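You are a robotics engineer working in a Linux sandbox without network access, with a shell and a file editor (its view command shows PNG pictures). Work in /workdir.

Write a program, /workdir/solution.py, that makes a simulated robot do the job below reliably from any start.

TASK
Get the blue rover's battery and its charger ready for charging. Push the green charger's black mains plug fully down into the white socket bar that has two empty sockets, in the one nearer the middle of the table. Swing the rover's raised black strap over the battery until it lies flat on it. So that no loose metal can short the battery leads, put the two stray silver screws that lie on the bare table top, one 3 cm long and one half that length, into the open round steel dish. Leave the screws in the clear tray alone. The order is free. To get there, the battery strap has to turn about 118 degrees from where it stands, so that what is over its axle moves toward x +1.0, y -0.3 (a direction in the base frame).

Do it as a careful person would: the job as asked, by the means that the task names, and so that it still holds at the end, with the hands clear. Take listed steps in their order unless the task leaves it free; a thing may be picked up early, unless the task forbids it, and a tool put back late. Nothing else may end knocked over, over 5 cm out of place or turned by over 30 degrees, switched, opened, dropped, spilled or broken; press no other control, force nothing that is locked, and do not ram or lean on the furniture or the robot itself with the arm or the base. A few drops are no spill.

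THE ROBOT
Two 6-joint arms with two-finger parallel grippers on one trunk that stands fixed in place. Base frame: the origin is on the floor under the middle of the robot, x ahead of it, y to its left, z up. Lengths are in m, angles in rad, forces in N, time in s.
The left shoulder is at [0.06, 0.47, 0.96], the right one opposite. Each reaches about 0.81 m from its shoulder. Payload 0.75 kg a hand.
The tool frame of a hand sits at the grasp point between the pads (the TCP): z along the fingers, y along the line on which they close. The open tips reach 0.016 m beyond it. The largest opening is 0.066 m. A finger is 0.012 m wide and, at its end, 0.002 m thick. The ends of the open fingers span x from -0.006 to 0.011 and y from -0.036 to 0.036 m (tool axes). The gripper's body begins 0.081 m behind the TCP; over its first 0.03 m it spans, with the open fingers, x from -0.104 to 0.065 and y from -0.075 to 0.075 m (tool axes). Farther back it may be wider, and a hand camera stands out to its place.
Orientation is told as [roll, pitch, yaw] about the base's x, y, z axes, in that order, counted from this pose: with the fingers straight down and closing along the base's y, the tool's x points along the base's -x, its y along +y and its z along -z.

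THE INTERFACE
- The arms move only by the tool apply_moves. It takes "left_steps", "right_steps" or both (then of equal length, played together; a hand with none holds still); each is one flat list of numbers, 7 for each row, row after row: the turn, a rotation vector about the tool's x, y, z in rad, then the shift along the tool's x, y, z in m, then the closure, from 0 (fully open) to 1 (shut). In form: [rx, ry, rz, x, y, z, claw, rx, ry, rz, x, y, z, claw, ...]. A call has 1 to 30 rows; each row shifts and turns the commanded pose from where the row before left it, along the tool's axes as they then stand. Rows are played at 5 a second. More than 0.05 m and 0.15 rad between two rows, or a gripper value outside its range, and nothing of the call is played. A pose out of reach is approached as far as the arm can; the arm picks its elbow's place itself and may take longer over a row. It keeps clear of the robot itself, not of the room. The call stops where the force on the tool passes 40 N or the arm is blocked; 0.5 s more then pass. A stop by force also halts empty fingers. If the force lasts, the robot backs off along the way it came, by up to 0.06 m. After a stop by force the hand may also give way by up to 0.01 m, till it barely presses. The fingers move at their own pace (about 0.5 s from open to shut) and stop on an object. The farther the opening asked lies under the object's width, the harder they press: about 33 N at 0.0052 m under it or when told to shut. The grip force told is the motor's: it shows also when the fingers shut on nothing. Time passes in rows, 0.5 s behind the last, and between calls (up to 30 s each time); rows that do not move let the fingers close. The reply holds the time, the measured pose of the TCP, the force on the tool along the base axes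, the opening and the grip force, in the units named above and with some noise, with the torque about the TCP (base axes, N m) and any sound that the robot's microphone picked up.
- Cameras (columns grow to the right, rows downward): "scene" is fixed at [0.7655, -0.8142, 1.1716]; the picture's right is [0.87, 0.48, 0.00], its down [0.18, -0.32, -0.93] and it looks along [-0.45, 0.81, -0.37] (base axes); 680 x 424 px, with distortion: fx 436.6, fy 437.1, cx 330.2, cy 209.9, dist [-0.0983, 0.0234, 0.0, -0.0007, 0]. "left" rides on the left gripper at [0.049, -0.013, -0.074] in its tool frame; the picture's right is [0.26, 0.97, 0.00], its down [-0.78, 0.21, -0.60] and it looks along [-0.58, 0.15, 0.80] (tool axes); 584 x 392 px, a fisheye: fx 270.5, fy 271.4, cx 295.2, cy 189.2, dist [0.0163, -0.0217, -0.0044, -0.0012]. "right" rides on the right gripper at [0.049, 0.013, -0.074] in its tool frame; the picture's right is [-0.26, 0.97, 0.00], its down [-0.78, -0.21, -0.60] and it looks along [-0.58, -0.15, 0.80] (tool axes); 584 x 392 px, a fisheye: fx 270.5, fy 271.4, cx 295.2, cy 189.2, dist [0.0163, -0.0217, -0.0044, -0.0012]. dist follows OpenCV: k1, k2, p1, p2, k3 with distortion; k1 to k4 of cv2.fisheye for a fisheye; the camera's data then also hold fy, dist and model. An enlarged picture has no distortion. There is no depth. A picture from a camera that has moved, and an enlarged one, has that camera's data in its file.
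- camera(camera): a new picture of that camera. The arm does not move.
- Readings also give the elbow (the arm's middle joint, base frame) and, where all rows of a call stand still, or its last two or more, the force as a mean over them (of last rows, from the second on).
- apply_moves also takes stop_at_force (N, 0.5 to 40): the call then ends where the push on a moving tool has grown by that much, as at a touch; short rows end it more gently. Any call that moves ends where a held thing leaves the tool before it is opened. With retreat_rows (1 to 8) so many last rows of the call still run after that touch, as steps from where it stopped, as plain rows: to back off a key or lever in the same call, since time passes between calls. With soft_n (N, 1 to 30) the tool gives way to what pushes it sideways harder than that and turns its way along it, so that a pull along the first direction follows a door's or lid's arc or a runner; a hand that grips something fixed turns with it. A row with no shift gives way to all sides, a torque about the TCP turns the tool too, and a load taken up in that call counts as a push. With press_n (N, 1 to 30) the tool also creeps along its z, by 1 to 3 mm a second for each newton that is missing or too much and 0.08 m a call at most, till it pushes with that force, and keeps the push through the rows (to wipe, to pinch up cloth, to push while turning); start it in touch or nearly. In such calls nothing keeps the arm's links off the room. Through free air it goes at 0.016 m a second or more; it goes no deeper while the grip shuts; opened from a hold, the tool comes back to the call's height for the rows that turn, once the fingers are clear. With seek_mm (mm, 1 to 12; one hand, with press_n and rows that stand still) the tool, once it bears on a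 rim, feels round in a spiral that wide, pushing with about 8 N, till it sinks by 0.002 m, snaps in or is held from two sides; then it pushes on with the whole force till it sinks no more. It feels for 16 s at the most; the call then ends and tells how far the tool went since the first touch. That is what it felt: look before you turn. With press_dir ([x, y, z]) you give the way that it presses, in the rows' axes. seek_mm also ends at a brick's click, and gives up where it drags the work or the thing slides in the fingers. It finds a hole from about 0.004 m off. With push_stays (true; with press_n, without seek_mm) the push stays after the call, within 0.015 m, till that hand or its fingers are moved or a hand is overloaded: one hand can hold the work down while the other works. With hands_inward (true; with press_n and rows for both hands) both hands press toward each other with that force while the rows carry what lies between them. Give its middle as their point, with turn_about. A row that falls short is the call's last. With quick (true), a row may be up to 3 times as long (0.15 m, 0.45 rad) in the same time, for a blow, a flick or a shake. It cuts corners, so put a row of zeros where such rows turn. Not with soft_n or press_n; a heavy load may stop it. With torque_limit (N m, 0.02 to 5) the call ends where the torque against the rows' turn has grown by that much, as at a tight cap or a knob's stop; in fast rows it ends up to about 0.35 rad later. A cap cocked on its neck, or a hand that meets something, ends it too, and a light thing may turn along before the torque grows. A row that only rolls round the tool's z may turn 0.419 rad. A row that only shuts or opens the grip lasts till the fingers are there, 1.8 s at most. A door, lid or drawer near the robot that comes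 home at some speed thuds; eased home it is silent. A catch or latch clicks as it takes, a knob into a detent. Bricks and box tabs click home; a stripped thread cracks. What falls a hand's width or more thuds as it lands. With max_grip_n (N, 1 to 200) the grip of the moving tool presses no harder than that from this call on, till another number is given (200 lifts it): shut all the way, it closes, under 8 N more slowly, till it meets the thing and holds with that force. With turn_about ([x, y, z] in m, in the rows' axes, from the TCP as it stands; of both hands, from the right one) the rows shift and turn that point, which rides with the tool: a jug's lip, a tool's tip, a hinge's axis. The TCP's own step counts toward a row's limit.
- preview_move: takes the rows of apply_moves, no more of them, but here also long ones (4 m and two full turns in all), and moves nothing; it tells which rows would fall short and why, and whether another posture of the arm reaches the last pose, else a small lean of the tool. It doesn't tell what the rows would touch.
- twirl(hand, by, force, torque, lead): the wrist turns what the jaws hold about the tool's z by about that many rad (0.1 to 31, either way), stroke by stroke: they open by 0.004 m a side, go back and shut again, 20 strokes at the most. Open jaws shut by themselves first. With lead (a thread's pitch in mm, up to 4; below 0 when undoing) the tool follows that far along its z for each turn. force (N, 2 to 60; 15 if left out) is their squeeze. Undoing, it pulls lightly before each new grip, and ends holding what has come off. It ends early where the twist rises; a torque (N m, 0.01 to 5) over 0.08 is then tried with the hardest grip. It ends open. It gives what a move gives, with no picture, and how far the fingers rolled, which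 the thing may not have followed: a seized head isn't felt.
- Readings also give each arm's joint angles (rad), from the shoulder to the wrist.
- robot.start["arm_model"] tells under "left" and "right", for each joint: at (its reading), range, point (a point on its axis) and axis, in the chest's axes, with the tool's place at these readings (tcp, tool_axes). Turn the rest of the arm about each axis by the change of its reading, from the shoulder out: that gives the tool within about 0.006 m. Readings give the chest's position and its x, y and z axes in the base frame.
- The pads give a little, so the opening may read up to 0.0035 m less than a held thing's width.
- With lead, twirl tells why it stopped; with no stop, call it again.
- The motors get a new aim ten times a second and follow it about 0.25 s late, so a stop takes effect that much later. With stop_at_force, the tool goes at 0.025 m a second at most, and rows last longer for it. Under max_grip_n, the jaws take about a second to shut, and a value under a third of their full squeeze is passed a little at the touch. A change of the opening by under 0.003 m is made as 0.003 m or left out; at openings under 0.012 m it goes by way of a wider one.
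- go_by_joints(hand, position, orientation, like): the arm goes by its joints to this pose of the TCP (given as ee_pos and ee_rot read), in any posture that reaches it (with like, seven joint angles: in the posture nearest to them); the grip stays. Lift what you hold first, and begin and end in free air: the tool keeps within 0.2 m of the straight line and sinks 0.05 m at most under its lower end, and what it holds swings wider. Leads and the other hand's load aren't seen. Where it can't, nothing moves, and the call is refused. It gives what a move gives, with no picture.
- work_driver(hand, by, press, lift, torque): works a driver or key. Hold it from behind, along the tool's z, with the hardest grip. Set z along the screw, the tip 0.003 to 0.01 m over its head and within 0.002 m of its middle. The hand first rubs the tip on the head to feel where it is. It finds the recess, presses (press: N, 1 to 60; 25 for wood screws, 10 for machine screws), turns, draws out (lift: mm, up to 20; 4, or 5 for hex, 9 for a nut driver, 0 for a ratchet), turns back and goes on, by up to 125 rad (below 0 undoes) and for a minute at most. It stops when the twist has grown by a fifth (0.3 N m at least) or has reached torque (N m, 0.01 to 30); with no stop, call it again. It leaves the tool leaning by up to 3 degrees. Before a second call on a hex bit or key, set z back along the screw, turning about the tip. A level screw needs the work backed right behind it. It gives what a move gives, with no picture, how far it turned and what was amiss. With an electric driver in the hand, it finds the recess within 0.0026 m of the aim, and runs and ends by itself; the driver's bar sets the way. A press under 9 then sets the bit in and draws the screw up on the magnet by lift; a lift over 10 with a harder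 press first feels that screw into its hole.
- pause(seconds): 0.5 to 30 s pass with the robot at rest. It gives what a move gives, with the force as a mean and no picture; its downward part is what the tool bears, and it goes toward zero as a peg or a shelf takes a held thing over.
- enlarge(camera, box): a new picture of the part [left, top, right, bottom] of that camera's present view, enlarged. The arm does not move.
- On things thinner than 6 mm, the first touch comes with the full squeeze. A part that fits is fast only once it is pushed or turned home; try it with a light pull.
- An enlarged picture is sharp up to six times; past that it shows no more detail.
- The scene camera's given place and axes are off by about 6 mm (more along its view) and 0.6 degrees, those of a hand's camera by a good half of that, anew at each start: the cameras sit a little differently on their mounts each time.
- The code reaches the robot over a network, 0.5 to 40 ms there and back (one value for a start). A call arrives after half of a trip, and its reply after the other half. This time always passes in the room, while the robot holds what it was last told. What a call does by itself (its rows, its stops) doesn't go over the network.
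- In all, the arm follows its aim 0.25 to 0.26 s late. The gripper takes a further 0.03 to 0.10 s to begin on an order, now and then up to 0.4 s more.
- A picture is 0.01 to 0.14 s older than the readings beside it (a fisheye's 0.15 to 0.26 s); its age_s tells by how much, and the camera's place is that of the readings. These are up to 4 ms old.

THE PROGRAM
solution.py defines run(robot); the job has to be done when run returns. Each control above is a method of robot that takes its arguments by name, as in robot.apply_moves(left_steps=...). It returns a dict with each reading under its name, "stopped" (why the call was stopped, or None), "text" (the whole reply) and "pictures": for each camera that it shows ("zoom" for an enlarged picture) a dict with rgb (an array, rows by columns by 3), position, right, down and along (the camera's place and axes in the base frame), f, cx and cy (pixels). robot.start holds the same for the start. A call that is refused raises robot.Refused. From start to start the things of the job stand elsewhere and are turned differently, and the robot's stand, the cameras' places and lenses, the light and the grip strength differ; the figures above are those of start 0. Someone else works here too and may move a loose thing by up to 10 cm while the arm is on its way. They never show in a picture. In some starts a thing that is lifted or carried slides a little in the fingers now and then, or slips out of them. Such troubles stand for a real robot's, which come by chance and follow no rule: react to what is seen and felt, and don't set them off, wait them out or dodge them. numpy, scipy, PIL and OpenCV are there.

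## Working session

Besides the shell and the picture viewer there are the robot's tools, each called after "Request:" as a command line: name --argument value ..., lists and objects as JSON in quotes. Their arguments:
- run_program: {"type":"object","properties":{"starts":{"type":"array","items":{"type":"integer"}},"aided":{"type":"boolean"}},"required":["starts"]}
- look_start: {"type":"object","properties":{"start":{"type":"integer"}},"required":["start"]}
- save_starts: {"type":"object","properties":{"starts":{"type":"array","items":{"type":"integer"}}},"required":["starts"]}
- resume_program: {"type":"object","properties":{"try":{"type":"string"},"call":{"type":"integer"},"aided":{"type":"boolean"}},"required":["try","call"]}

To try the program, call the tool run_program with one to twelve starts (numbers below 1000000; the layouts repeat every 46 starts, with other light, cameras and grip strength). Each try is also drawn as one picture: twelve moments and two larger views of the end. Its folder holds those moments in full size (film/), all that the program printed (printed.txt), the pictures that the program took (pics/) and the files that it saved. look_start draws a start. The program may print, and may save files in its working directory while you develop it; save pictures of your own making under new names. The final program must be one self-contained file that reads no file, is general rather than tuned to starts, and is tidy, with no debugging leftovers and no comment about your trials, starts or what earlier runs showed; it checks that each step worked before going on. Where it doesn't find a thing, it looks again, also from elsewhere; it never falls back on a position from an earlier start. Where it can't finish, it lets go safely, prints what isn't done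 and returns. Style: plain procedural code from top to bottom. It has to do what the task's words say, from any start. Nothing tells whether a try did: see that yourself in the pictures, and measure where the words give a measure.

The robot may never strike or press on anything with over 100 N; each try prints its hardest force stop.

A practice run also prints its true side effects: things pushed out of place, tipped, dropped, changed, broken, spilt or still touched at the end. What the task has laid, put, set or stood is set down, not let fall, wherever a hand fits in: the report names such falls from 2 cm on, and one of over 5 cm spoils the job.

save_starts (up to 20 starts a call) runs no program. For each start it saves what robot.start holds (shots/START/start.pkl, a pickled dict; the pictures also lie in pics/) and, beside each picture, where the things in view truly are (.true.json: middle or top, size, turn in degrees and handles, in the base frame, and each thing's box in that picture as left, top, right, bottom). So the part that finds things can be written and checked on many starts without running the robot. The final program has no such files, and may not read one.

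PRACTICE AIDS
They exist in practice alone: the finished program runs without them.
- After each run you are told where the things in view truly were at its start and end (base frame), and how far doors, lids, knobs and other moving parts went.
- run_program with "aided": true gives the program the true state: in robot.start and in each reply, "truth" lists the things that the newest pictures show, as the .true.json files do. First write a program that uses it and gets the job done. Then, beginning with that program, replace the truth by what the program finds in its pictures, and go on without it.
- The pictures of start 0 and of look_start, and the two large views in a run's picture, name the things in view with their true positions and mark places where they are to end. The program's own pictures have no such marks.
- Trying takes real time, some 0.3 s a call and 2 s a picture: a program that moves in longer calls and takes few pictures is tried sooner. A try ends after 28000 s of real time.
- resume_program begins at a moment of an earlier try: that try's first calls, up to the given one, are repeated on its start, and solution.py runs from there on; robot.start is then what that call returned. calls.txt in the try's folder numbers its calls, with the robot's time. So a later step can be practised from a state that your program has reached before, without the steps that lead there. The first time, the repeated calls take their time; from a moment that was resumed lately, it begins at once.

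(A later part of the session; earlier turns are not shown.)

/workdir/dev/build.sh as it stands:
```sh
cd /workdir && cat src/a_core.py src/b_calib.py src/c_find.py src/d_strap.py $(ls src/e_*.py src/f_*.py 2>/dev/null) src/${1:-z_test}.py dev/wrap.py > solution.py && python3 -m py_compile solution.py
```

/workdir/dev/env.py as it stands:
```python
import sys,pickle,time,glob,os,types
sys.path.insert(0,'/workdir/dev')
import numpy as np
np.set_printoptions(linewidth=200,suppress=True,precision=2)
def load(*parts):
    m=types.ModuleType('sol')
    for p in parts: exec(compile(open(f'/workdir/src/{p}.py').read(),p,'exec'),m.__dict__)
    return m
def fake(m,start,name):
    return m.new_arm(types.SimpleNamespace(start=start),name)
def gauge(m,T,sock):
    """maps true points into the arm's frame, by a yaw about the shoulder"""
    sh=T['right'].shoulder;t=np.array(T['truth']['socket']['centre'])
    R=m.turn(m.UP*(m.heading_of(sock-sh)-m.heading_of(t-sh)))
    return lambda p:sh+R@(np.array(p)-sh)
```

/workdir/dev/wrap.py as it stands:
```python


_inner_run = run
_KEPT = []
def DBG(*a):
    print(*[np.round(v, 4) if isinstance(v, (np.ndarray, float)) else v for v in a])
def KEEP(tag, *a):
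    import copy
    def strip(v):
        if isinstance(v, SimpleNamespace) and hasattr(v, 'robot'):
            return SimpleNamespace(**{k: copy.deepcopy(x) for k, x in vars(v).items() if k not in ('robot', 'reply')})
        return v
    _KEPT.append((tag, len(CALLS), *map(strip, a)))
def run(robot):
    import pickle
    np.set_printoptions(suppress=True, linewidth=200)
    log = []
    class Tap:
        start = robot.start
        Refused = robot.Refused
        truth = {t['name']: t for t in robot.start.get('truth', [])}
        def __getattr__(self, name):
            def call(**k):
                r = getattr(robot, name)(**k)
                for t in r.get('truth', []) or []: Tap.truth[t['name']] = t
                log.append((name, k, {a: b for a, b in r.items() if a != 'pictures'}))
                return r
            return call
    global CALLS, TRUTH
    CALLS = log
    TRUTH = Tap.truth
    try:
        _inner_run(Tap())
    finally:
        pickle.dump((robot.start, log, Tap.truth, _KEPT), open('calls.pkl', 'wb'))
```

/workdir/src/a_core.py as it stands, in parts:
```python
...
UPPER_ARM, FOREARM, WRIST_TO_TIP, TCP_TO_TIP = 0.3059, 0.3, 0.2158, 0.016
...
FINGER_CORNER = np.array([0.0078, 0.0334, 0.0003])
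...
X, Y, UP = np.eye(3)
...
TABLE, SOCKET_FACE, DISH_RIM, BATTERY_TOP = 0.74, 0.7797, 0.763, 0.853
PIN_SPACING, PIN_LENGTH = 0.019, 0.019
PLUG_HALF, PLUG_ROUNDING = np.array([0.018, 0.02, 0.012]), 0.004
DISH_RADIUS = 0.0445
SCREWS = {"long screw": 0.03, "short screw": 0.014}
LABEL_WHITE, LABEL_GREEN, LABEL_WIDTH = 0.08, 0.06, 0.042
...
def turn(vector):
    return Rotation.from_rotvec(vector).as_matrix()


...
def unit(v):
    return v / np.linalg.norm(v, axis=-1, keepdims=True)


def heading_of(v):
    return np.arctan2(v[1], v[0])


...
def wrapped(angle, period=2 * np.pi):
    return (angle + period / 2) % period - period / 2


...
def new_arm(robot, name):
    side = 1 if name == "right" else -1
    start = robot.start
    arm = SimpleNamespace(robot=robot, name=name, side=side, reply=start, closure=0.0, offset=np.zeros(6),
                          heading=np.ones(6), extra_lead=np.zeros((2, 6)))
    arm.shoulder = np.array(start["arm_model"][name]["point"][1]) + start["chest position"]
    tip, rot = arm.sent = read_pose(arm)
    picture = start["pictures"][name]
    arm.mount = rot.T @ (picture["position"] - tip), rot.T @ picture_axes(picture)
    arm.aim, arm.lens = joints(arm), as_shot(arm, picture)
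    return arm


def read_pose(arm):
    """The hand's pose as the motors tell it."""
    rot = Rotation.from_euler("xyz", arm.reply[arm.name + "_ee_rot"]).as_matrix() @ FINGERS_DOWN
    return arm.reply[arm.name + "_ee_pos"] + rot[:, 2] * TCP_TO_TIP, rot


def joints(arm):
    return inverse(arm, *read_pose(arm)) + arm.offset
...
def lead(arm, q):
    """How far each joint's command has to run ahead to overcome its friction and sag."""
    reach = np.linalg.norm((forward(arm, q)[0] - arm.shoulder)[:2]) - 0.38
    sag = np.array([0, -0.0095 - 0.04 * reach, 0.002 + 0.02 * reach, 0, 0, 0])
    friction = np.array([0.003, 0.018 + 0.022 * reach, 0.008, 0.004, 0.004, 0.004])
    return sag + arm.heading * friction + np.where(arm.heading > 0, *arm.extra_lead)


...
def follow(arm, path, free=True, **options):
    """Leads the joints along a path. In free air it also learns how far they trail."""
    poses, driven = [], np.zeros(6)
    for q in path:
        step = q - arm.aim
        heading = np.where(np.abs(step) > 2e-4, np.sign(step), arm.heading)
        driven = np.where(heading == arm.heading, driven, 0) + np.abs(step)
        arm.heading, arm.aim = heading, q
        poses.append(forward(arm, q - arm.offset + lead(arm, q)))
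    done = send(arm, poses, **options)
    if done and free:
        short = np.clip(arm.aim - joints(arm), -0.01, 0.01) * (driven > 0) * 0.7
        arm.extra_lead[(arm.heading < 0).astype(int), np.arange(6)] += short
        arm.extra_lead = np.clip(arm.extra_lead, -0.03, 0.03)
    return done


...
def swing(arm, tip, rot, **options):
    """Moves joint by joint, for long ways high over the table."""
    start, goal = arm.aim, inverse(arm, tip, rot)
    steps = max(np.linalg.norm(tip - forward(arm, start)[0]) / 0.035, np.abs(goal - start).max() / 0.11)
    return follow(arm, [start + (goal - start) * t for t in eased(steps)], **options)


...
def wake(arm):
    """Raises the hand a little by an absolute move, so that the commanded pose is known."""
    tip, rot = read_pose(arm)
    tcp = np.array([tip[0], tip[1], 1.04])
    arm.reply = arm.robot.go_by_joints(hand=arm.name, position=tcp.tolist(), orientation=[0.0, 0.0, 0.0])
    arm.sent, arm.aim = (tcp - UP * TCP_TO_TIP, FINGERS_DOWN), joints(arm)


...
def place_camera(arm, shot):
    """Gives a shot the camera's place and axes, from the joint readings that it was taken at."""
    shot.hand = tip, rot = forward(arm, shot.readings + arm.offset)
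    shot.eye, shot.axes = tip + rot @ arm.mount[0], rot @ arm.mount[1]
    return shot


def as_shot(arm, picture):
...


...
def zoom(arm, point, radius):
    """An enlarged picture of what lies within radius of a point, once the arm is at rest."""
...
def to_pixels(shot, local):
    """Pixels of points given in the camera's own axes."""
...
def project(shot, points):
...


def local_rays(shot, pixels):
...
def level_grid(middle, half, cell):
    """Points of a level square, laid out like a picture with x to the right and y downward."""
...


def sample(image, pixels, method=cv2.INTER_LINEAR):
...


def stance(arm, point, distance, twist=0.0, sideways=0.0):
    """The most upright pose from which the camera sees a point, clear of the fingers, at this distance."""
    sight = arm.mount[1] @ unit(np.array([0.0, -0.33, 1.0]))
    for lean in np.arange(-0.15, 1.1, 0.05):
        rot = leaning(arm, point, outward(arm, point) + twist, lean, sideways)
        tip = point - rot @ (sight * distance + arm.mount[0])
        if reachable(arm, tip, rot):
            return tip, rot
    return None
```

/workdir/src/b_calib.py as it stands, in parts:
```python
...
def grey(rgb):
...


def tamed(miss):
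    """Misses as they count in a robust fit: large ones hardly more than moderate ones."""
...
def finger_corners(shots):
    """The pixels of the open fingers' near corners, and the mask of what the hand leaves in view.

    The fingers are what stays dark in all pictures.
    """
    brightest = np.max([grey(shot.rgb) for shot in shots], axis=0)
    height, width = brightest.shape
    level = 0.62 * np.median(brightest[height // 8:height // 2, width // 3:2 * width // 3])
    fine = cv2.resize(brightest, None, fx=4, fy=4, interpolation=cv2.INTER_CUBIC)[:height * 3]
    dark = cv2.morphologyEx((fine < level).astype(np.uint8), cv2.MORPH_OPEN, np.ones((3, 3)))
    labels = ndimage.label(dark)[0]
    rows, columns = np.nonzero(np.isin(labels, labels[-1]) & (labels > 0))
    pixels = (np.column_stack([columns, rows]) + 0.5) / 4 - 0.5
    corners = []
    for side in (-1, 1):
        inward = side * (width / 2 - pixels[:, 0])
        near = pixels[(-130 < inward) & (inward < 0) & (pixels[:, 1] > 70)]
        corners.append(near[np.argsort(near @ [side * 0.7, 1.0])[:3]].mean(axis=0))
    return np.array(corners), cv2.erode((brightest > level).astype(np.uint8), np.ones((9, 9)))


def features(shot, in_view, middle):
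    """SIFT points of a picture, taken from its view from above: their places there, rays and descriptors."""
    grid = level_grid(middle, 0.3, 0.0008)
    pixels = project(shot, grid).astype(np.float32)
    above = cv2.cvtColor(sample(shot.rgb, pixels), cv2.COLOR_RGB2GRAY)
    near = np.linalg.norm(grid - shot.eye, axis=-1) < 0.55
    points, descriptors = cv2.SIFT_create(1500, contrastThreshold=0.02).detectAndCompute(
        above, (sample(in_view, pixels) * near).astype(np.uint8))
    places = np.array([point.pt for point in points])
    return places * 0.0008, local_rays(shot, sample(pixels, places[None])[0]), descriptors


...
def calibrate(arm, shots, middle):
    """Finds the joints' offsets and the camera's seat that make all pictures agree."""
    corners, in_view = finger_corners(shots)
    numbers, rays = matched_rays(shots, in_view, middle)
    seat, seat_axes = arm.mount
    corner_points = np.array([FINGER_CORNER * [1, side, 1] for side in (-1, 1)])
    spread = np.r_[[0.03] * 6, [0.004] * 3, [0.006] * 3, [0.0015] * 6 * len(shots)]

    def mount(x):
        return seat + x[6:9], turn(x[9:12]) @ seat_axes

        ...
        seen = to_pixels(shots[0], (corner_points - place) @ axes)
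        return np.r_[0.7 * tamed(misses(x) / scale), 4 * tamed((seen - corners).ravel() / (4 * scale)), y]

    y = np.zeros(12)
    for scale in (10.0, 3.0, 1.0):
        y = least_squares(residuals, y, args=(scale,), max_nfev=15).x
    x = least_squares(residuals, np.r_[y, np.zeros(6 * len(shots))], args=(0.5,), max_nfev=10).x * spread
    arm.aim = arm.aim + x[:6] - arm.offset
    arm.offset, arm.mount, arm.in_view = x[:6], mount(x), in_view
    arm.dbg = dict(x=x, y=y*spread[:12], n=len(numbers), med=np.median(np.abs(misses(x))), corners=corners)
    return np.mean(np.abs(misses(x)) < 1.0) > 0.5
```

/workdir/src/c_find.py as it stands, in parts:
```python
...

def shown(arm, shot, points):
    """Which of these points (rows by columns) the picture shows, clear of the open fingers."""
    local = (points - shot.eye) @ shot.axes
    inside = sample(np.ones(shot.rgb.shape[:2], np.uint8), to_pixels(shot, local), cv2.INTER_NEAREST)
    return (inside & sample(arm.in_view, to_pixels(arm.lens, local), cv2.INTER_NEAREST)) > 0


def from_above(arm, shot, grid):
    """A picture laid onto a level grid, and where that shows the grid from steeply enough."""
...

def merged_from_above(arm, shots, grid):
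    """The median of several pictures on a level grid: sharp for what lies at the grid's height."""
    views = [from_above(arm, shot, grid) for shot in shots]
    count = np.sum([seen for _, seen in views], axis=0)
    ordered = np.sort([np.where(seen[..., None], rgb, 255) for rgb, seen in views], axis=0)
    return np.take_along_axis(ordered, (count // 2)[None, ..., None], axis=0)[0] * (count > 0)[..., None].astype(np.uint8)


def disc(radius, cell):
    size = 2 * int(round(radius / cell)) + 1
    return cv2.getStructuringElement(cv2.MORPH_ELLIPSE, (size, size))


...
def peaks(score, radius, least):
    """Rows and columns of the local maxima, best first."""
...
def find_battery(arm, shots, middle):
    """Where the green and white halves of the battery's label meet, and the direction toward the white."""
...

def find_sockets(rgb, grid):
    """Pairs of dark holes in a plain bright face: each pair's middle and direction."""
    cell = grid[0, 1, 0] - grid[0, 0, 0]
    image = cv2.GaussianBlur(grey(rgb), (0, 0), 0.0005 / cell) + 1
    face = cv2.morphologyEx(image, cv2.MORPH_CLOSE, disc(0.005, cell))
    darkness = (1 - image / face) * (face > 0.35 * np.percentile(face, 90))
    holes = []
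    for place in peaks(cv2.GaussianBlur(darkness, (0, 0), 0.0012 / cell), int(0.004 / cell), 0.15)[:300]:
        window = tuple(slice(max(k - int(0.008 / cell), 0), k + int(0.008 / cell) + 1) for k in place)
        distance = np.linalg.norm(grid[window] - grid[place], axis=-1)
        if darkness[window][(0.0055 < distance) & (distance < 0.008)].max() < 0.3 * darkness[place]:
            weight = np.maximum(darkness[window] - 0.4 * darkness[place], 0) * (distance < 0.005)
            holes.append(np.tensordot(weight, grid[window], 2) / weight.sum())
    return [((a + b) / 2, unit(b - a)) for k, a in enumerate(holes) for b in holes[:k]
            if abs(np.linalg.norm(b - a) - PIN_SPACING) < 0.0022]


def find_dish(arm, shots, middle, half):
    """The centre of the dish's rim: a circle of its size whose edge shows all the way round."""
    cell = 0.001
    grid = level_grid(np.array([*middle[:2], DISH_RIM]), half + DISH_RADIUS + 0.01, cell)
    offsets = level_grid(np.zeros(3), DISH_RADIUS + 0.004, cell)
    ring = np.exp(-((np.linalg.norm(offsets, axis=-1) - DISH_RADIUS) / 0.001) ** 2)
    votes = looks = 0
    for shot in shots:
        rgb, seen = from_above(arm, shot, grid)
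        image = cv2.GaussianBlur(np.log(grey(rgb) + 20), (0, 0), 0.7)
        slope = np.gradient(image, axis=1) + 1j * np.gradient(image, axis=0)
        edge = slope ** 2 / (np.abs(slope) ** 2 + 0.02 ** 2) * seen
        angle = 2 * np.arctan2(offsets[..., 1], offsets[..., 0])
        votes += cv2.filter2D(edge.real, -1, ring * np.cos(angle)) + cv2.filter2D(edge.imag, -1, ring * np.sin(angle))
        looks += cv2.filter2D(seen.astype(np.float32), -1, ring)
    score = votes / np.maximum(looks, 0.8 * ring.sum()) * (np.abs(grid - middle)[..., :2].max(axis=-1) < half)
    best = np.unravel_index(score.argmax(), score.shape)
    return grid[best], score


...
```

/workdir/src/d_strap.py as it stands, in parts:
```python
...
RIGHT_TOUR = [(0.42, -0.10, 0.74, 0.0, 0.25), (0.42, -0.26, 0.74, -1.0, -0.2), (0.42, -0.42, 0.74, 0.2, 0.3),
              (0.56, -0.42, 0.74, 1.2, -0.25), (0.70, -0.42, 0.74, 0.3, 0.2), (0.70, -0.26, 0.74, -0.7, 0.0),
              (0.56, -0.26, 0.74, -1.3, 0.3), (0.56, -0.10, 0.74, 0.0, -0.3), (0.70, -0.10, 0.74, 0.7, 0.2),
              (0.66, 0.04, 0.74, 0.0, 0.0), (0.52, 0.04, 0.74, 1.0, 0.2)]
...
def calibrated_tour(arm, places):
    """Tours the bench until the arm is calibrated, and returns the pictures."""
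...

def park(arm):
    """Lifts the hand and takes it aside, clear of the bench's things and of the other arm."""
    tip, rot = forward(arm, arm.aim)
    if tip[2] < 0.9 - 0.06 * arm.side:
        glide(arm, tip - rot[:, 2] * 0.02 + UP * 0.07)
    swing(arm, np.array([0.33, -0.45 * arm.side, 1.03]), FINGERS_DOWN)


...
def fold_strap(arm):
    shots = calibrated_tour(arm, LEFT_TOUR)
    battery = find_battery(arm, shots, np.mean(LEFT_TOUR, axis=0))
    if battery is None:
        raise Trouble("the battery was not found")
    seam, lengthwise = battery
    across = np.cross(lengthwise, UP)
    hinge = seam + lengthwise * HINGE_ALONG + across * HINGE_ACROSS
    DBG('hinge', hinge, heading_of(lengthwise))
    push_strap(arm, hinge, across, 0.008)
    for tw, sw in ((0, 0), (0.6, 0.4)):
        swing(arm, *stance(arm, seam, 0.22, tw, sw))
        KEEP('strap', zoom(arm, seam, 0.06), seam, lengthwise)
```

View /workdir/dev/a.png

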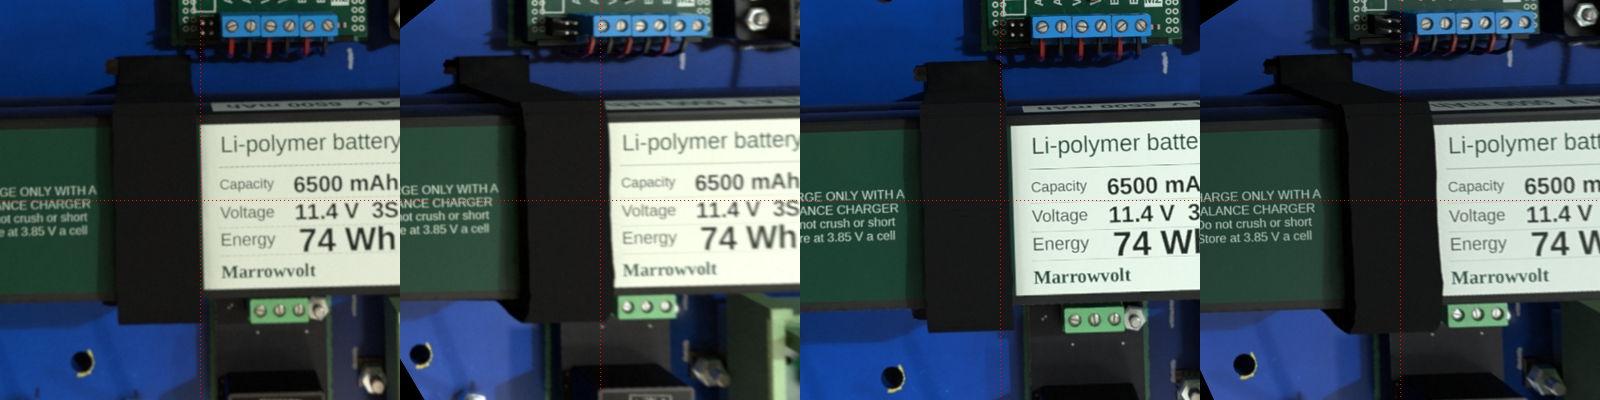

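```bash
cd /workdir && python3 - <<'EOF'
s=open('src/a_core.py').read()
s=s.replace("heading=np.ones(6), extra_lead=np.zeros((2, 6)))","shift=np.zeros(3), heading=np.ones(6), extra_lead=np.zeros((2, 6)))")
s=s.replace('''+ rot[:, 2] * TCP_TO_TIP, rot


def joints''','''+ rot[:, 2] * TCP_TO_TIP + arm.shift, rot


def joints''')
s=s.replace('''    if done and free:
''','''    LEADLOG(arm, driven, free and done)
    if done and free:
''')
open('src/a_core.py','w').write(s)

s=open('src/c_find.py').read()
s=s.replace('''def disc(radius''','''def level_frame(arm, shots, landmark, radius):
    """Shifts the arm's frame up or down until the pictures agree on a flat landmark of known height."""
    rises = np.arange(-0.012, 0.0121, 0.0005)
    patch = level_grid(landmark, radius, 0.0007)
    useful = [shot for shot in shots if from_above(arm, shot, patch)[1].all()]
    agreement = []
    for rise in rises:
        views = np.array([grey(from_above(arm, shot, patch + UP * rise)[0]).ravel() for shot in useful])
        agreement.append(np.linalg.norm(unit(views - views.mean(axis=1, keepdims=True)).sum(axis=0)))
    shift = -UP * rises[np.argmax(ndimage.gaussian_filter1d(agreement, 2))] * (len(useful) > 2)
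    DBG('level', arm.name, len(useful), shift[2])
    arm.shift, arm.shoulder, arm.sent = arm.shift + shift, arm.shoulder + shift, (arm.sent[0] + shift, arm.sent[1])
    for shot in shots:
        place_camera(arm, shot)


def meeting_point(eyes, points):
    """The point nearest to all the lines from the eyes through the points."""
    rays = unit(np.subtract(points, eyes))
    across = np.eye(3) - rays[:, :, None] * rays[:, None, :]
    return np.linalg.lstsq(across.sum(axis=0), np.einsum("nij,nj->i", across, eyes), rcond=None)[0]


def disc(radius''')
a=s.index('def find_sockets');b=s.index('def find_dish')
s=s[:a]+'''def find_sockets(arm, shot, middle, half, cell):
    """Pairs of dark holes in a plain bright face: each pair's middle and direction."""
    grid = level_grid(np.array([*middle[:2], SOCKET_FACE]), half, cell)
    rgb, seen = from_above(arm, shot, grid)
    image = cv2.GaussianBlur(grey(rgb), (0, 0), 0.0004 / cell) + 1
    face = cv2.morphologyEx(image, cv2.MORPH_CLOSE, np.ones(disc(0.005, cell).shape))
    darkness = np.where(seen & (face > 0.35 * np.percentile(face, 90)), 1 - image / face, -1)
    holes = []
    for place in peaks(cv2.GaussianBlur(darkness, (0, 0), 0.0012 / cell), int(0.004 / cell), 0.2):
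        window = tuple(slice(max(k - int(0.008 / cell), 0), k + int(0.008 / cell) + 1) for k in place)
        distance = np.linalg.norm(grid[window] - grid[place], axis=-1)
        if np.abs(darkness[window][(0.0055 < distance) & (distance < 0.008)]).max() < 0.3 * darkness[place]:
            weight = np.maximum(darkness[window] - 0.4 * darkness[place], 0) * (distance < 0.005)
            holes.append(np.tensordot(weight, grid[window], 2) / weight.sum())
    return [((a + b) / 2, unit(b - a)) for k, a in enumerate(holes) for b in holes[:k]
            if abs(np.linalg.norm(b - a) - PIN_SPACING) < 0.002]


'''+s[b:]
s+='''

def plug_candidates(arm, shots, middle, half):
    """Places of colourless dark lumps of the plug's size, best first."""
    cell = 0.002
    grid = level_grid(np.array([*middle[:2], TABLE + 0.032]), half, cell)
    rgb = merged_from_above(arm, shots, grid).astype(np.float32)
    dark = np.float32(grey(rgb) < 0.4 * np.percentile(grey(rgb), 70))
    coloured = np.float32(np.ptp(rgb, axis=2) > 0.45 * rgb.max(axis=2) + 10)
    radius = np.linalg.norm(level_grid(np.zeros(3), 0.05, cell), axis=-1)
    core, border = radius < 0.016, (0.033 < radius) & (radius < 0.046)
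    score = cv2.filter2D(dark - coloured, -1, core / core.sum()) - cv2.filter2D(dark + coloured, -1, border / border.sum())
    return [(grid[place], score[place]) for place in peaks(score, 15, 0.3)]


def dark_parts(shot):
    image = cv2.GaussianBlur(grey(shot.rgb), (0, 0), 1.0)
    return image < 0.6 * np.median(image[image > 0.45 * np.percentile(image, 85)]) - 0.1 * np.percentile(image, 85)


def outline_rays(arm, shot, middle):
    """Rays along the outline of the thick dark things near a point."""
    pixel = np.linalg.norm(middle - shot.eye) / shot.focal[0]
    dark = dark_parts(shot).astype(np.uint8)
    thick = cv2.morphologyEx(cv2.morphologyEx(dark, cv2.MORPH_CLOSE, disc(0.001, pixel)), cv2.MORPH_OPEN, disc(0.004, pixel))
    edge = (dark > cv2.erode(dark, None)) & (cv2.morphologyEx(thick, cv2.MORPH_GRADIENT, disc(0.0008, pixel)) > 0)
    rays = local_rays(shot, np.argwhere(edge)[:, ::-1]) @ shot.axes.T
    rays = rays[np.linalg.norm(np.cross(rays, middle - shot.eye), axis=1) < 0.045]
    return rays[np.random.default_rng(0).permutation(len(rays))[:150]]


def plug_gaps(centre, rot, eyes, rays):
    """How far each ray passes outside the plug's rounded body."""
    starts, ways = (eyes - centre) @ rot, rays @ rot
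    edge_normals = unit(np.cross(ways[:, None], np.eye(3)) + 1e-12)
    first = unit(np.cross(ways, [0.3, 0.5, 0.7]))[:, None]
    angles = np.linspace(0, np.pi, 14, endpoint=False)[:, None]
    normals = np.hstack([edge_normals, first * np.cos(angles) + np.cross(ways[:, None], first) * np.sin(angles)])
    reach = np.abs(normals) @ (PLUG_HALF - PLUG_ROUNDING) + PLUG_ROUNDING
    return np.max(np.abs(np.einsum("nkj,nj->nk", normals, starts)) - reach, axis=1)


def fit_plug(eyes, rays, centre, rot, spread):
    """Fits the plug's body to its outline, from a pose that is known to within spread (shift, then turn)."""
    def moved(y):
        return centre + rot @ (y * spread)[:3], rot @ turn((y * spread)[3:])

    def residuals(y, scale):
        return np.r_[0.5 * tamed(plug_gaps(*moved(y), eyes, rays) / scale), y]

    y = np.zeros(6)
    for scale in (0.004, 0.0015, 0.0005):
        fit = least_squares(residuals, y, args=(scale,), max_nfev=10)
        y = fit.x
    centre, rot = moved(y)
    return SimpleNamespace(centre=centre, rot=rot, cost=fit.cost, gaps=plug_gaps(centre, rot, eyes, rays))


def darkness_at(shots, plug, points):
    """The share of some points of the plug's own frame that the pictures show as dark."""
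    places = (plug.centre + points @ plug.rot.T)[None]
    return np.mean([sample(np.float32(dark_parts(shot)), project(shot, places)) for shot in shots])


def find_plug(arm, shots, middle):
    """The plug's pose: x along its row of pins, the cord toward -y, the pins toward -z."""
    outlines = [outline_rays(arm, shot, middle) for shot in shots]
    eyes = np.repeat([shot.eye for shot in shots], [len(rays) for rays in outlines], axis=0)
    rays = np.vstack(outlines)
    if len(rays) < 60 * len(shots):
        return None
    spread = np.array([0.02] * 3 + [0.5] * 3)
    plug = min((fit_plug(eyes[::3], rays[::3], middle, turn(UP * yaw), spread) for yaw in np.arange(4) * np.pi / 4),
               key=lambda fit: fit.cost)
    sleeve = np.array([[x, -y, z] for x, z in ((-0.003, 0), (0.003, 0), (0, -0.003), (0, 0.003)) for y in (0.024, 0.028, 0.032)])
    turned = [fit_plug(eyes, rays, plug.centre, plug.rot @ turn(UP * k * np.pi / 2), spread) for k in range(4)]
    DBG('turned', [(round(f.cost), round(darkness_at(shots, f, sleeve), 2)) for f in turned])
    plug = max(turned, key=lambda fit: darkness_at(shots, fit, sleeve) - fit.cost / len(rays))
    plug.eyes, plug.rays = eyes, rays
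    return plug
'''
open('src/c_find.py','w').write(s)
s=open('src/d_strap.py').read()
s=s.replace('''    seam, lengthwise = battery
''','''    level_frame(arm, shots, battery[0] + battery[1] * LABEL_WHITE / 2, 0.018)
    seam, lengthwise = find_battery(arm, shots, battery[0]) or battery
''')
open('src/d_strap.py','w').write(s)
s=open('dev/wrap.py').read()
s=s.replace("def run(robot):","""_LEAD = []
def LEADLOG(arm, driven, free):
    _LEAD.append((arm.name, len(CALLS), arm.aim.copy(), arm.heading.copy(), driven.copy(), lead(arm, arm.aim), joints(arm), arm.offset.copy(), free))
def run(robot):""").replace("Tap.truth, _KEPT)","Tap.truth, _KEPT, _LEAD)")
open('dev/wrap.py','w').write(s)
s=open('dev/env.py').read()
s=s.replace("    for p in parts:","    m.DBG=lambda *a:print(*a);m.KEEP=m.LEADLOG=lambda *a:None\n    for p in parts:")
open('dev/env.py','w').write(s)
EOF
cat > dev/t5.py <<'EOF'
from env import *
import cv2
m=load('a_core','b_calib','c_find')
for d in sorted(glob.glob('/workdir/runs/007_*')):
    T=pickle.load(open(d+'/cal.pkl','rb'));a=T['right'];l=T['left'];a.lens=T['R'][0];l.lens=T['L'][0];tr=T['truth'];a.shift=l.shift=np.zeros(3)
    print('=====',d)
    t=time.time();b=m.find_battery(l,T['L'][:-1],np.array([0.52,0.27]));m.level_frame(l,T['L'][:-1],b[0]+b[1]*0.04,0.018)
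    t=time.time();S=[p for s in T['R'] for p in m.find_sockets(a,s,np.array([0.42,-0.32]),0.25,0.0008)]
    print('sockets',[tuple((s[0][:2]*1000).round(0).astype(int).tolist()) for s in S],tr['socket']['centre'],time.time()-t)
    c=np.median([s[0] for s in S if np.linalg.norm(s[0]-tr['socket']['centre'])<0.03],0)
    m.level_frame(a,T['R'],c,0.018)
    G=gauge(m,T,c)
    P=m.plug_candidates(a,T['R'],np.array([0.55,-0.22]),0.3);print([((p[0]-G(tr['battery charger plug']['centre']))[:2]*1000,round(p[1],2)) for p in P])
EOF
cd dev && python3 -W ignore t5.py
```

```text
===== /workdir/runs/007_start0
level left 3 0.004999999999999994
sockets [(405, -312), (404, -423), (406, -319), (407, -421), (408, -315), (407, -418)] [0.402, -0.31, 0.768] 1.5887017250061035
level right 2 0.0
[(array([-5.88,  3.46]), np.float32(0.95)), (array([172.12, 267.46]), np.float32(0.9)), (array([-121.88, -284.54]), np.float32(0.87)), (array([-41.88,  91.46]), np.float32(0.64)), (array([ 98.12, 189.46]), np.float32(0.62)), (array([-103.88,   89.46]), np.float32(0.61)), (array([-175.88,  139.46]), np.float32(0.61)), (array([330.12, 279.46]), np.float32(0.6)), (array([-187.88,  -10.54]), np.float32(0.6)), (array([294.12, 313.46]), np.float32(0.59)), (array([292.12, 315.46]), np.float32(0.59)), (array([294.12, 315.46]), np.float32(0.59)), (array([-175.88,  275.46]), np.float32(0.57)), (array([-191.88, -230.54]), np.float32(0.54)), (array([-269.88,  155.46]), np.float32(0.51)), (array([-115.88,  175.46]), np.float32(0.47)), (array([196.12, -54.54]), np.float32(0.44)), (array([-269.88,  315.46]), np.float32(0.44)), (array([-53.88, 179.46]), np.float32(0.43)), (array([-239.88, -228.54]), np.float32(0.42)), (array([236.12, -50.54]), np.float32(0.4)), (array([238.12, -50.54]), np.float32(0.4)), (array([-269.88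,  -10.54]), np.float32(0.39)), (array([-267.88,  -10.54]), np.float32(0.39))]
===== /workdir/runs/007_start1
level left 2 -0.0
sockets [(398, -312), (398, -314), (398, -417), (396, -418), (396, -313)] [0.402, -0.31, 0.768] 1.570000410079956
level right 2 -0.0
[(array([ -5.7, -10.5]), np.float32(0.97)), (array([298.3, 323.5]), np.float32(0.9)), (array([146.3, 283.5]), np.float32(0.86)), (array([-219.7,  -30.5]), np.float32(0.7)), (array([-233.7, -232.5]), np.float32(0.66)), (array([-157.7,   99.5]), np.float32(0.63)), (array([ 70.3, 195.5]), np.float32(0.63)), (array([-217.7,  155.5]), np.float32(0.61)), (array([-225.7,   37.5]), np.float32(0.57)), (array([-91.7,  99.5]), np.float32(0.57)), (array([-217.7,  281.5]), np.float32(0.56)), (array([-163.7,  199.5]), np.float32(0.54)), (array([164.3, -44.5]), np.float32(0.5)), (array([-93.7, 195.5]), np.float32(0.45)), (array([-299.7,  321.5]), np.float32(0.44)), (array([-301.7,  323.5]), np.float32(0.44)), (array([-297.7,  323.5]), np.float32(0.44)), (array([-299.7,  323.5]), np.float32(0.44)), (array([-301.7,  161.5]), np.float32(0.41)), (array([210.3, -40.5]), np.float32(0.39)), (array([-297.7,   41.5]), np.float32(0.35)), (array([-301.7,  -12.5]), np.float32(0.32)), (array([-163.7, -276.5]), np.float32(0.3))]
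===== /workdir/runs/007_start13
level left 3 -0.006000000000000016
sockets [(358, -266), (357, -372), (357, -367), (358, -260), (354, -368), (356, -264), (355, -370)] [0.352, -0.26, 0.768] 1.405895471572876
level right 3 -0.0035000000000000135
[(array([ 95.73, 212.36]), np.float32(0.99)), (array([-2.27, -5.64]), np.float32(0.85)), (array([-288.27,  -81.64]), np.float32(0.8)), (array([273.73, 128.36]), np.float32(0.74)), (array([-254.27, -387.64]), np.float32(0.74)), (array([-316.27, -315.64]), np.float32(0.69)), (array([275.73, 212.36]), np.float32(0.66)), (array([-284.27,  212.36]), np.float32(0.66)), (array([-224.27,  212.36]), np.float32(0.64)), (array([ -78.27, -387.64]), np.float32(0.63)), (array([-324.27, -241.64]), np.float32(0.62)), (array([ 15.73, 120.36]), np.float32(0.59)), (array([-210.27,   26.36]), np.float32(0.59)), (array([-270.27,   42.36]), np.float32(0.56)), (array([-148.27,   38.36]), np.float32(0.55)), (array([-324.27,   58.36]), np.float32(0.53)), (array([  -8.27, -387.64]), np.float32(0.52)), (array([ 147.73, -105.64]), np.float32(0.51)), (array([-274.27,  -15.64]), np.float32(0.46)), (array([-220.27,  126.36]), np.float32(0.41)), (array([-172.27,  136.36]), np.float32(0.34)), (array([ 103.73, -101.64]), np.float32(0.32)), (array([-64.27, 212.36]), np.float32(0.32))]
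===== /workdir/runs/007_start28
level left 1 0.0
sockets [(345, -301), (348, -408), (346, -304), (348, -407), (347, -302), (348, -406)] [0.352, -0.31, 0.768] 1.5105679035186768
level right 3 0.001499999999999991
[(array([165.22, 178.17]), np.float32(0.86)), (array([ 1.22, -3.83]), np.float32(0.86)), (array([379.22, -95.83]), np.float32(0.73)), (array([-220.78, -325.83]), np.float32(0.68)), (array([-126.78,   -5.83]), np.float32(0.64)), (array([347.22, 212.17]), np.float32(0.61)), (array([379.22, 182.17]), np.float32(0.61)), (array([-72.78,  -3.83]), np.float32(0.59)), (array([343.22, 100.17]), np.float32(0.58)), (array([-186.78,  -59.83]), np.float32(0.56)), (array([-192.78, -115.83]), np.float32(0.55)), (array([ 233.22, -149.83]), np.float32(0.55)), (array([-146.78,  184.17]), np.float32(0.53)), (array([-60.78,  98.17]), np.float32(0.51)), (array([-184.78,   42.17]), np.float32(0.45)), (array([ -16.78, -357.83]), np.float32(0.43)), (array([ 379.22, -343.83]), np.float32(0.43)), (array([-202.78,  186.17]), np.float32(0.42)), (array([-176.78, -385.83]), np.float32(0.36)), (array([-126.78,   54.17]), np.float32(0.34)), (array([105.22,  90.17]), np.float32(0.33)), (array([ 83.22, 130.17]), np.float32(0.32))]
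===== /workdir/runs/007_start3
level left 2 -0.0
sockets [(357, -355), (357, -358), (358, -462), (359, -357), (358, -356)] [0.352, -0.36, 0.768] 1.455702543258667
level right 3 0.001499999999999991
[(array([12.4 ,  2.44]), np.float32(1.0)), (array([370.4 , 442.44]), np.float32(0.96)), (array([-185.6 ,  114.44]), np.float32(0.9)), (array([160.4 , 364.44]), np.float32(0.88)), (array([-49.6 , 442.44]), np.float32(0.71)), (array([-137.6 ,  440.44]), np.float32(0.67)), (array([ 64.4 , 442.44]), np.float32(0.66)), (array([-57.6 , 176.44]), np.float32(0.61)), (array([-119.6 ,  170.44]), np.float32(0.61)), (array([-181.6 ,  404.44]), np.float32(0.58)), (array([-229.6 ,  296.44]), np.float32(0.57)), (array([ -15.6 , -157.56]), np.float32(0.56)), (array([-193.6 , -103.56]), np.float32(0.56)), (array([128.4 , 258.44]), np.float32(0.55)), (array([234.4 ,  32.44]), np.float32(0.55)), (array([-189.6 ,  270.44]), np.float32(0.49)), (array([-191.6 ,  270.44]), np.float32(0.49)), (array([-189.6 ,  174.44]), np.float32(0.48)), (array([-157.6 , -157.56]), np.float32(0.47)), (array([118.4 , 130.44]), np.float32(0.46)), (array([-119.6 ,  226.44]), np.float32(0.41)), (array([342.4 , 272.44]), np.float32(0.36)), (array([ 370.4 , -115.56]), np.float32(0.32)), (array([-51.6 , 282.44]), np.float32(0.31))]
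===== /workdir/runs/007_start4Traceback (most recent call last):
  File "/workdir/dev/t5.py", line 7, in <module>
    t=time.time();b=m.find_battery(l,T['L'][:-1],np.array([0.52,0.27]));m.level_frame(l,T['L'][:-1],b[0]+b[1]*0.04,0.018)
                                                                        ~~~~~~~~~~~~~^^^^^^^^^^^^^^^^^^^^^^^^^^^^^^^^^^^^
  File "c_find", line 33, in level_frame
    rcount = _count_reduce_items(arr, axis, keepdims=keepdims, where=where)
    items *= arr.shape[mu.normalize_axis_index(ax, arr.ndim)]
                       ~~~~~~~~~~~~~~~~~~~~~~~^^^^^^^^^^^^^^
numpy.exceptions.AxisError: axis 1 is out of bounds for array of dimension 1
```

```bash
cd /workdir && python3 - <<'EOF'
s=open('src/c_find.py').read()
a=s.index('def shown');b=s.index('def merged_from_above')
s=s[:a]+s[b:]
s=s.replace("from_above(arm, shot","from_above(shot").replace("merged_from_above(arm, shots","merged_from_above(shots")
s=s.replace("(arm, shots, middle","(shots, middle").replace("(arm, shot, middle","(shot, middle")
open('src/c_find.py','w').write(s)
s=open('src/a_core.py').read()
s=s.replace('''def stance''','''def shown(shot, points):
    """Which of these points lie in the picture, clear of the fingers."""
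    local = (points - shot.eye) @ shot.axes
    pixels = to_pixels(shot, local)
    inside = np.all((pixels > 1) & (pixels < np.array(shot.rgb.shape[1::-1]) - 2), axis=-1) & (unit(local)[..., 2] > 0.55)
    tip, rot = shot.hand
    eye, rays = (shot.eye - tip) @ rot, (points - shot.eye) @ rot
    passing = eye - rays * eye[2] / np.maximum(rays[..., 2:], 1e-6)
    outside = np.abs(passing[..., 1]) - shot.opening / 2
    return inside & ((outside < -0.002) | (passing[..., 0] > FINGER_CORNER[0] + 0.002 - 0.2 * outside))


def from_above(shot, grid):
    """A picture laid onto a level grid, and where that shows the grid from steeply enough."""
    return sample(shot.rgb, project(shot, grid)), shown(shot, grid) & (unit(grid - shot.eye)[..., 2] < -0.5)


def stance''')
s=s.replace("arm.aim, arm.lens = joints(arm), as_shot(arm, picture)","arm.aim = joints(arm)")
open('src/a_core.py','w').write(s)
s=open('src/d_strap.py').read()
s=s.replace("find_battery(arm, ","find_battery(")
open('src/d_strap.py','w').write(s)
EOF
cat > dev/t9.py <<'EOF'
from env import *
import cv2
m=load('a_core','b_calib','c_find')
ims=[]
for d in sorted(glob.glob('/workdir/runs/007_*')):
    T=pickle.load(open(d+'/cal.pkl','rb'));a=T['right'];tr=T['truth']
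    c0=np.array(tr['socket']['centre'])
    S=[(p[0],s.eye) for s in T['R']+T['Z'] for p in m.find_sockets(s,c0-[0,0.05,0],0.1,0.0008)]
    for c in(c0,c0-[0,0.105,0]):
        Q=[q for q in S if np.linalg.norm(q[0]-c)<0.03];P=m.meeting_point([q[1] for q in Q],[q[0] for q in Q])
        print(d[-7:],len(Q),P*1000,np.array([np.linalg.norm(np.cross(m.unit(q[0]-q[1]),P-q[1]))*1000 for q in Q]))
    hs=np.arange(-0.01,0.0101,0.002);sc=[]
    for h in hs:
        m.DISH_RIM=0.763+h;sc.append(m.find_dish(T['R'],np.array(tr['steel parts dish']['centre']),0.02)[1].max())
    print('   dish',np.array(sc),hs[np.argmax(sc)].round(3))
    if len(ims)<2:
      for s in(T['R'][3],T['L'][1]):
        px=np.stack(np.meshgrid(np.arange(584),np.arange(392)),-1);P=s.eye+m.local_rays(s,px)@s.axes.T
        im=s.rgb.copy();im[~m.shown(s,P),1]=160;ims.append(im)
cv2.imwrite('/workdir/dev/a.png',np.hstack(ims)[...,::-1])
EOF
cd dev && python3 -W ignore t9.py
```

```text
_start0 3 [ 406.36 -315.75  776.03] [0.26 0.27 0.38]
_start0 4 [ 404.95 -420.66  775.73] [0.39 0.17 0.2  0.31]
   dish [0.7  0.76 0.78 0.72 0.62 0.53 0.45 0.4  0.35 0.32 0.29] -0.006
_start1 4 [ 398.02 -312.11  782.02] [0.84 0.46 0.54 0.46]
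_start1 4 [ 397.52 -417.51  782.07] [0.24 0.42 0.41 0.47]
   dish [0.54 0.54 0.55 0.61 0.67 0.76 0.82 0.82 0.78 0.66 0.59] 0.004
start13 4 [ 358.65 -263.72  783.35] [0.08 0.22 0.14 0.41]
start13 5 [ 357.37 -368.45  783.02] [0.26 0.25 0.37 0.1  0.47]
   dish [0.54 0.53 0.56 0.57 0.56 0.61 0.69 0.76 0.78 0.72 0.61] 0.006
start28 4 [ 345.44 -302.24  778.16] [0.25 0.06 0.11 0.28]
start28 5 [ 347.49 -407.07  778.58] [0.21 0.28 0.08 0.14 0.34]
   dish [0.58 0.63 0.71 0.78 0.77 0.73 0.62 0.52 0.46 0.41 0.37] -0.004
_start3 5 [ 356.99 -356.56  778.17] [0.26 0.18 0.27 0.23 0.43]
_start3 2 [ 384.79 -498.39  980.34] [0.04 0.04]
   dish [0.52 0.59 0.71 0.77 0.79 0.67 0.54 0.48 0.42 0.37 0.34] -0.002
_start4 5 [ 349.14 -361.27  780.18] [0.17 0.36 0.26 0.13 0.61]
_start4 4 [ 348.73 -466.22  780.19] [0.17 0.35 0.13 0.43]
   dish [0.46 0.47 0.5  0.6  0.72 0.77 0.77 0.66 0.55 0.48 0.41] 0.0
_start5 5 [ 352.73 -301.77  776.65] [0.01 0.38 0.19 0.48 0.57]
_start5 5 [ 354.22 -406.65  777.39] [0.23 0.31 0.2  0.54 0.21]
   dish [0.7  0.78 0.84 0.8  0.71 0.61 0.54 0.49 0.43 0.38 0.33] -0.006
_start8 3 [ 348.2  -205.79  778.13] [0.05 0.47 0.5 ]
_start8 5 [ 349.42 -310.59  778.7 ] [0.2  0.47 0.24 0.18 0.43]
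   dish [0.63 0.69 0.76 0.81 0.82 0.78 0.67 0.59 0.54 0.5  0.46] -0.002
```

View /workdir/dev/a.png

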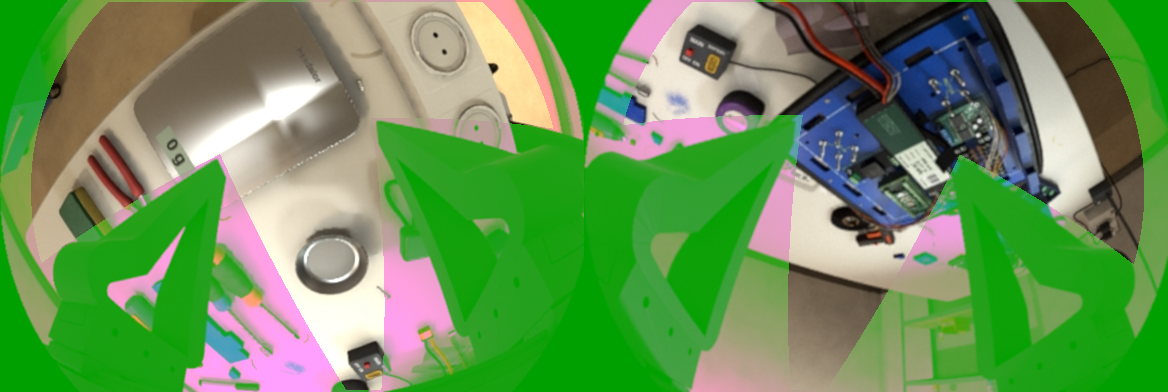

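```bash
cd /workdir && python3 - <<'EOF'
s=open('src/a_core.py').read()
s=s.replace("shift=np.zeros(3), ","").replace(" + arm.shift, rot",", rot")
a=s.index("    passing = eye - rays");b=s.index("def from_above")
s=s[:a]+'''    at_tips = eye - rays * eye[2] / np.maximum(rays[..., 2:], 1e-6)
    outside = np.abs(at_tips[..., 1]) - shot.opening / 2
    at_pad = eye + rays * (np.sign(rays[..., 1:2]) * (shot.opening / 2 - 0.002) - eye[1]) / (rays[..., 1:2] + 1e-12)
    return inside & ((outside < -0.002) | (at_tips[..., 0] > 0.01 - 0.2 * outside)
                     | (at_pad[..., 0] < 0.35 * at_pad[..., 2] - 0.005))


'''+s[b:]
open('src/a_core.py','w').write(s)
s=open('src/c_find.py').read()
a=s.index('def level_frame');b=s.index('def meeting_point')
s=s[:a]+'''def lifted_into_focus(shots, point, radius):
    """The point moved up or down to where the pictures agree best on the flat patch around it."""
    rises = np.arange(-0.014, 0.0141, 0.0005)
    patch = level_grid(point, radius, 0.0007)
    useful = [shot for shot in shots if from_above(shot, patch)[1].all()]
    if len(useful) < 2:
        return point
    agreement = []
    for rise in rises:
        views = np.array([grey(from_above(shot, patch + UP * rise)[0]).ravel() for shot in useful])
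        agreement.append(np.linalg.norm(unit(views - views.mean(axis=1, keepdims=True)).sum(axis=0)))
    return point + UP * rises[np.argmax(ndimage.gaussian_filter1d(agreement, 2))]


'''+s[b:]
open('src/c_find.py','w').write(s)
s=open('src/b_calib.py').read()
s=s.replace("arm.offset, arm.mount, arm.in_view = x[:6], mount(x), in_view","arm.offset, arm.mount = x[:6], mount(x)")
s=s.replace('''    """The pixels of the open fingers' near corners, and the mask of what the hand leaves in view.

    The fingers are what stays dark in all pictures.
    """''','''    """The pixels of the open fingers' near corners. The fingers are what stays dark in all pictures."""''')
s=s.replace("return np.array(corners), cv2.erode((brightest > level).astype(np.uint8), np.ones((9, 9)))","return np.array(corners)")
s=s.replace("corners, in_view = finger","corners = finger").replace(", in_view, middle",", middle")
s=s.replace('''    near = np.linalg.norm(grid - shot.eye, axis=-1) < 0.55
    points, descriptors = cv2.SIFT_create(1500, contrastThreshold=0.02).detectAndCompute(
        above, (sample(in_view, pixels) * near).astype(np.uint8))
''','''    usable = np.uint8(shown(shot, grid) & (np.linalg.norm(grid - shot.eye, axis=-1) < 0.55))
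    points, descriptors = cv2.SIFT_create(1500, contrastThreshold=0.02).detectAndCompute(
        above, cv2.erode(usable, np.ones((13, 13))))
''')
s+='''

def level_arm(arm, shots, landmark, height):
    """Corrects the shoulder's offset, which the pictures alone hardly tell, by a landmark's known height."""
    tilt = np.eye(6)[1] * (landmark[2] - height) / np.linalg.norm((landmark - arm.shoulder)[:2])
    DBG('level', arm.name, landmark[2] - height)
    arm.offset, arm.aim = arm.offset + tilt, arm.aim + tilt
    for shot in shots:
        place_camera(arm, shot)
'''
open('src/b_calib.py','w').write(s)
s=open('src/d_strap.py').read()
s=s.replace("level_frame(arm, shots, battery[0] + battery[1] * LABEL_WHITE / 2, 0.018)","level_arm(arm, shots, lifted_into_focus(shots, battery[0] + battery[1] * LABEL_WHITE / 2, 0.018), BATTERY_TOP)")
s=s.replace('''def park(''','''def close_looks(arm, point, radius, distance, angles=((0.0, 0.0), (0.5, 0.45), (-0.5, -0.45))):
    """Enlarged pictures of a place from several sides."""
    shots = []
    for twist, sideways in angles:
        goal = stance(arm, point, distance, twist, sideways)
        if goal is not None:
            swing(arm, *goal)
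            shots.append(zoom(arm, point, radius))
    return shots


def park(''')
open('src/d_strap.py','w').write(s)
EOF
cat > src/e_plug.py <<'EOF'


# ---------------------------------------------------------------- the plug

def locate_socket(arm, shots):
    """The middle of the socket that is nearer the table's middle, and the direction of its row of holes."""
    seen = np.array([centre for shot in shots for centre, _ in find_sockets(shot, np.array([0.45, -0.3]), 0.28, 0.0008)])
    agreed = [centre for centre in seen if np.sum(np.linalg.norm(seen - centre, axis=1) < 0.015) >= 2]
    guess = max(agreed, key=lambda centre: centre[1])
    close = close_looks(arm, guess, 0.04, 0.19)

    def measured():
        found = [(shot.eye, *pair) for shot in close for pair in find_sockets(shot, guess, 0.035, 0.0002)]
        eyes, centres, rows = np.swapaxes(found, 0, 1)
        P = meeting_point(eyes, centres)
        DBG('socket', len(found), P, np.array([np.linalg.norm(np.cross(unit(c - e), P - e)) * 1000 for c, e in zip(centres, eyes)]), np.degrees([wrapped(heading_of(r) - np.pi / 2, np.pi) for r in rows]))
        return P, unit(np.sum(rows * np.sign(rows @ rows[0])[:, None], axis=0))

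    level_arm(arm, shots + close, measured()[0], SOCKET_FACE)
    return measured()


def plug_test(arm):
    shots = calibrated_tour(arm, RIGHT_TOUR)
    socket, row = locate_socket(arm, shots)
    KEEP('tour', shots, arm, socket, row)
    for guess, score in plug_candidates(shots, np.array([0.55, -0.22]), 0.2)[:1]:
        close = close_looks(arm, guess, 0.055, 0.22)
        plug = find_plug(close, guess)
        KEEP('plug', close, guess, plug)
        DBG('plug', guess, plug.centre, np.degrees(Rotation.from_matrix(plug.rot).as_euler('ZYX')), np.mean(np.abs(plug.gaps) < 0.001))
    t = np.array(TRUTH['socket']['centre'])
    G = turn(UP * (heading_of(socket - arm.shoulder) - heading_of(t - arm.shoulder)))
    for name in ('long screw', 'short screw'):
        if name in TRUTH:
            p = arm.shoulder + G @ (np.array(TRUTH[name]['centre']) - arm.shoulder)
            KEEP('screw', name, close_looks(arm, p, 0.035, 0.19), p, TRUTH[name]['yaw'])
    KEEP('arm', arm)
EOF
cat > src/z_test.py <<'EOF'


def run(robot):
    left, right = new_arm(robot, "left"), new_arm(robot, "right")
    wake(left); wake(right)
    park(left)
    plug_test(right)
EOF
sh dev/build.sh
```

```text
(no output)
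```

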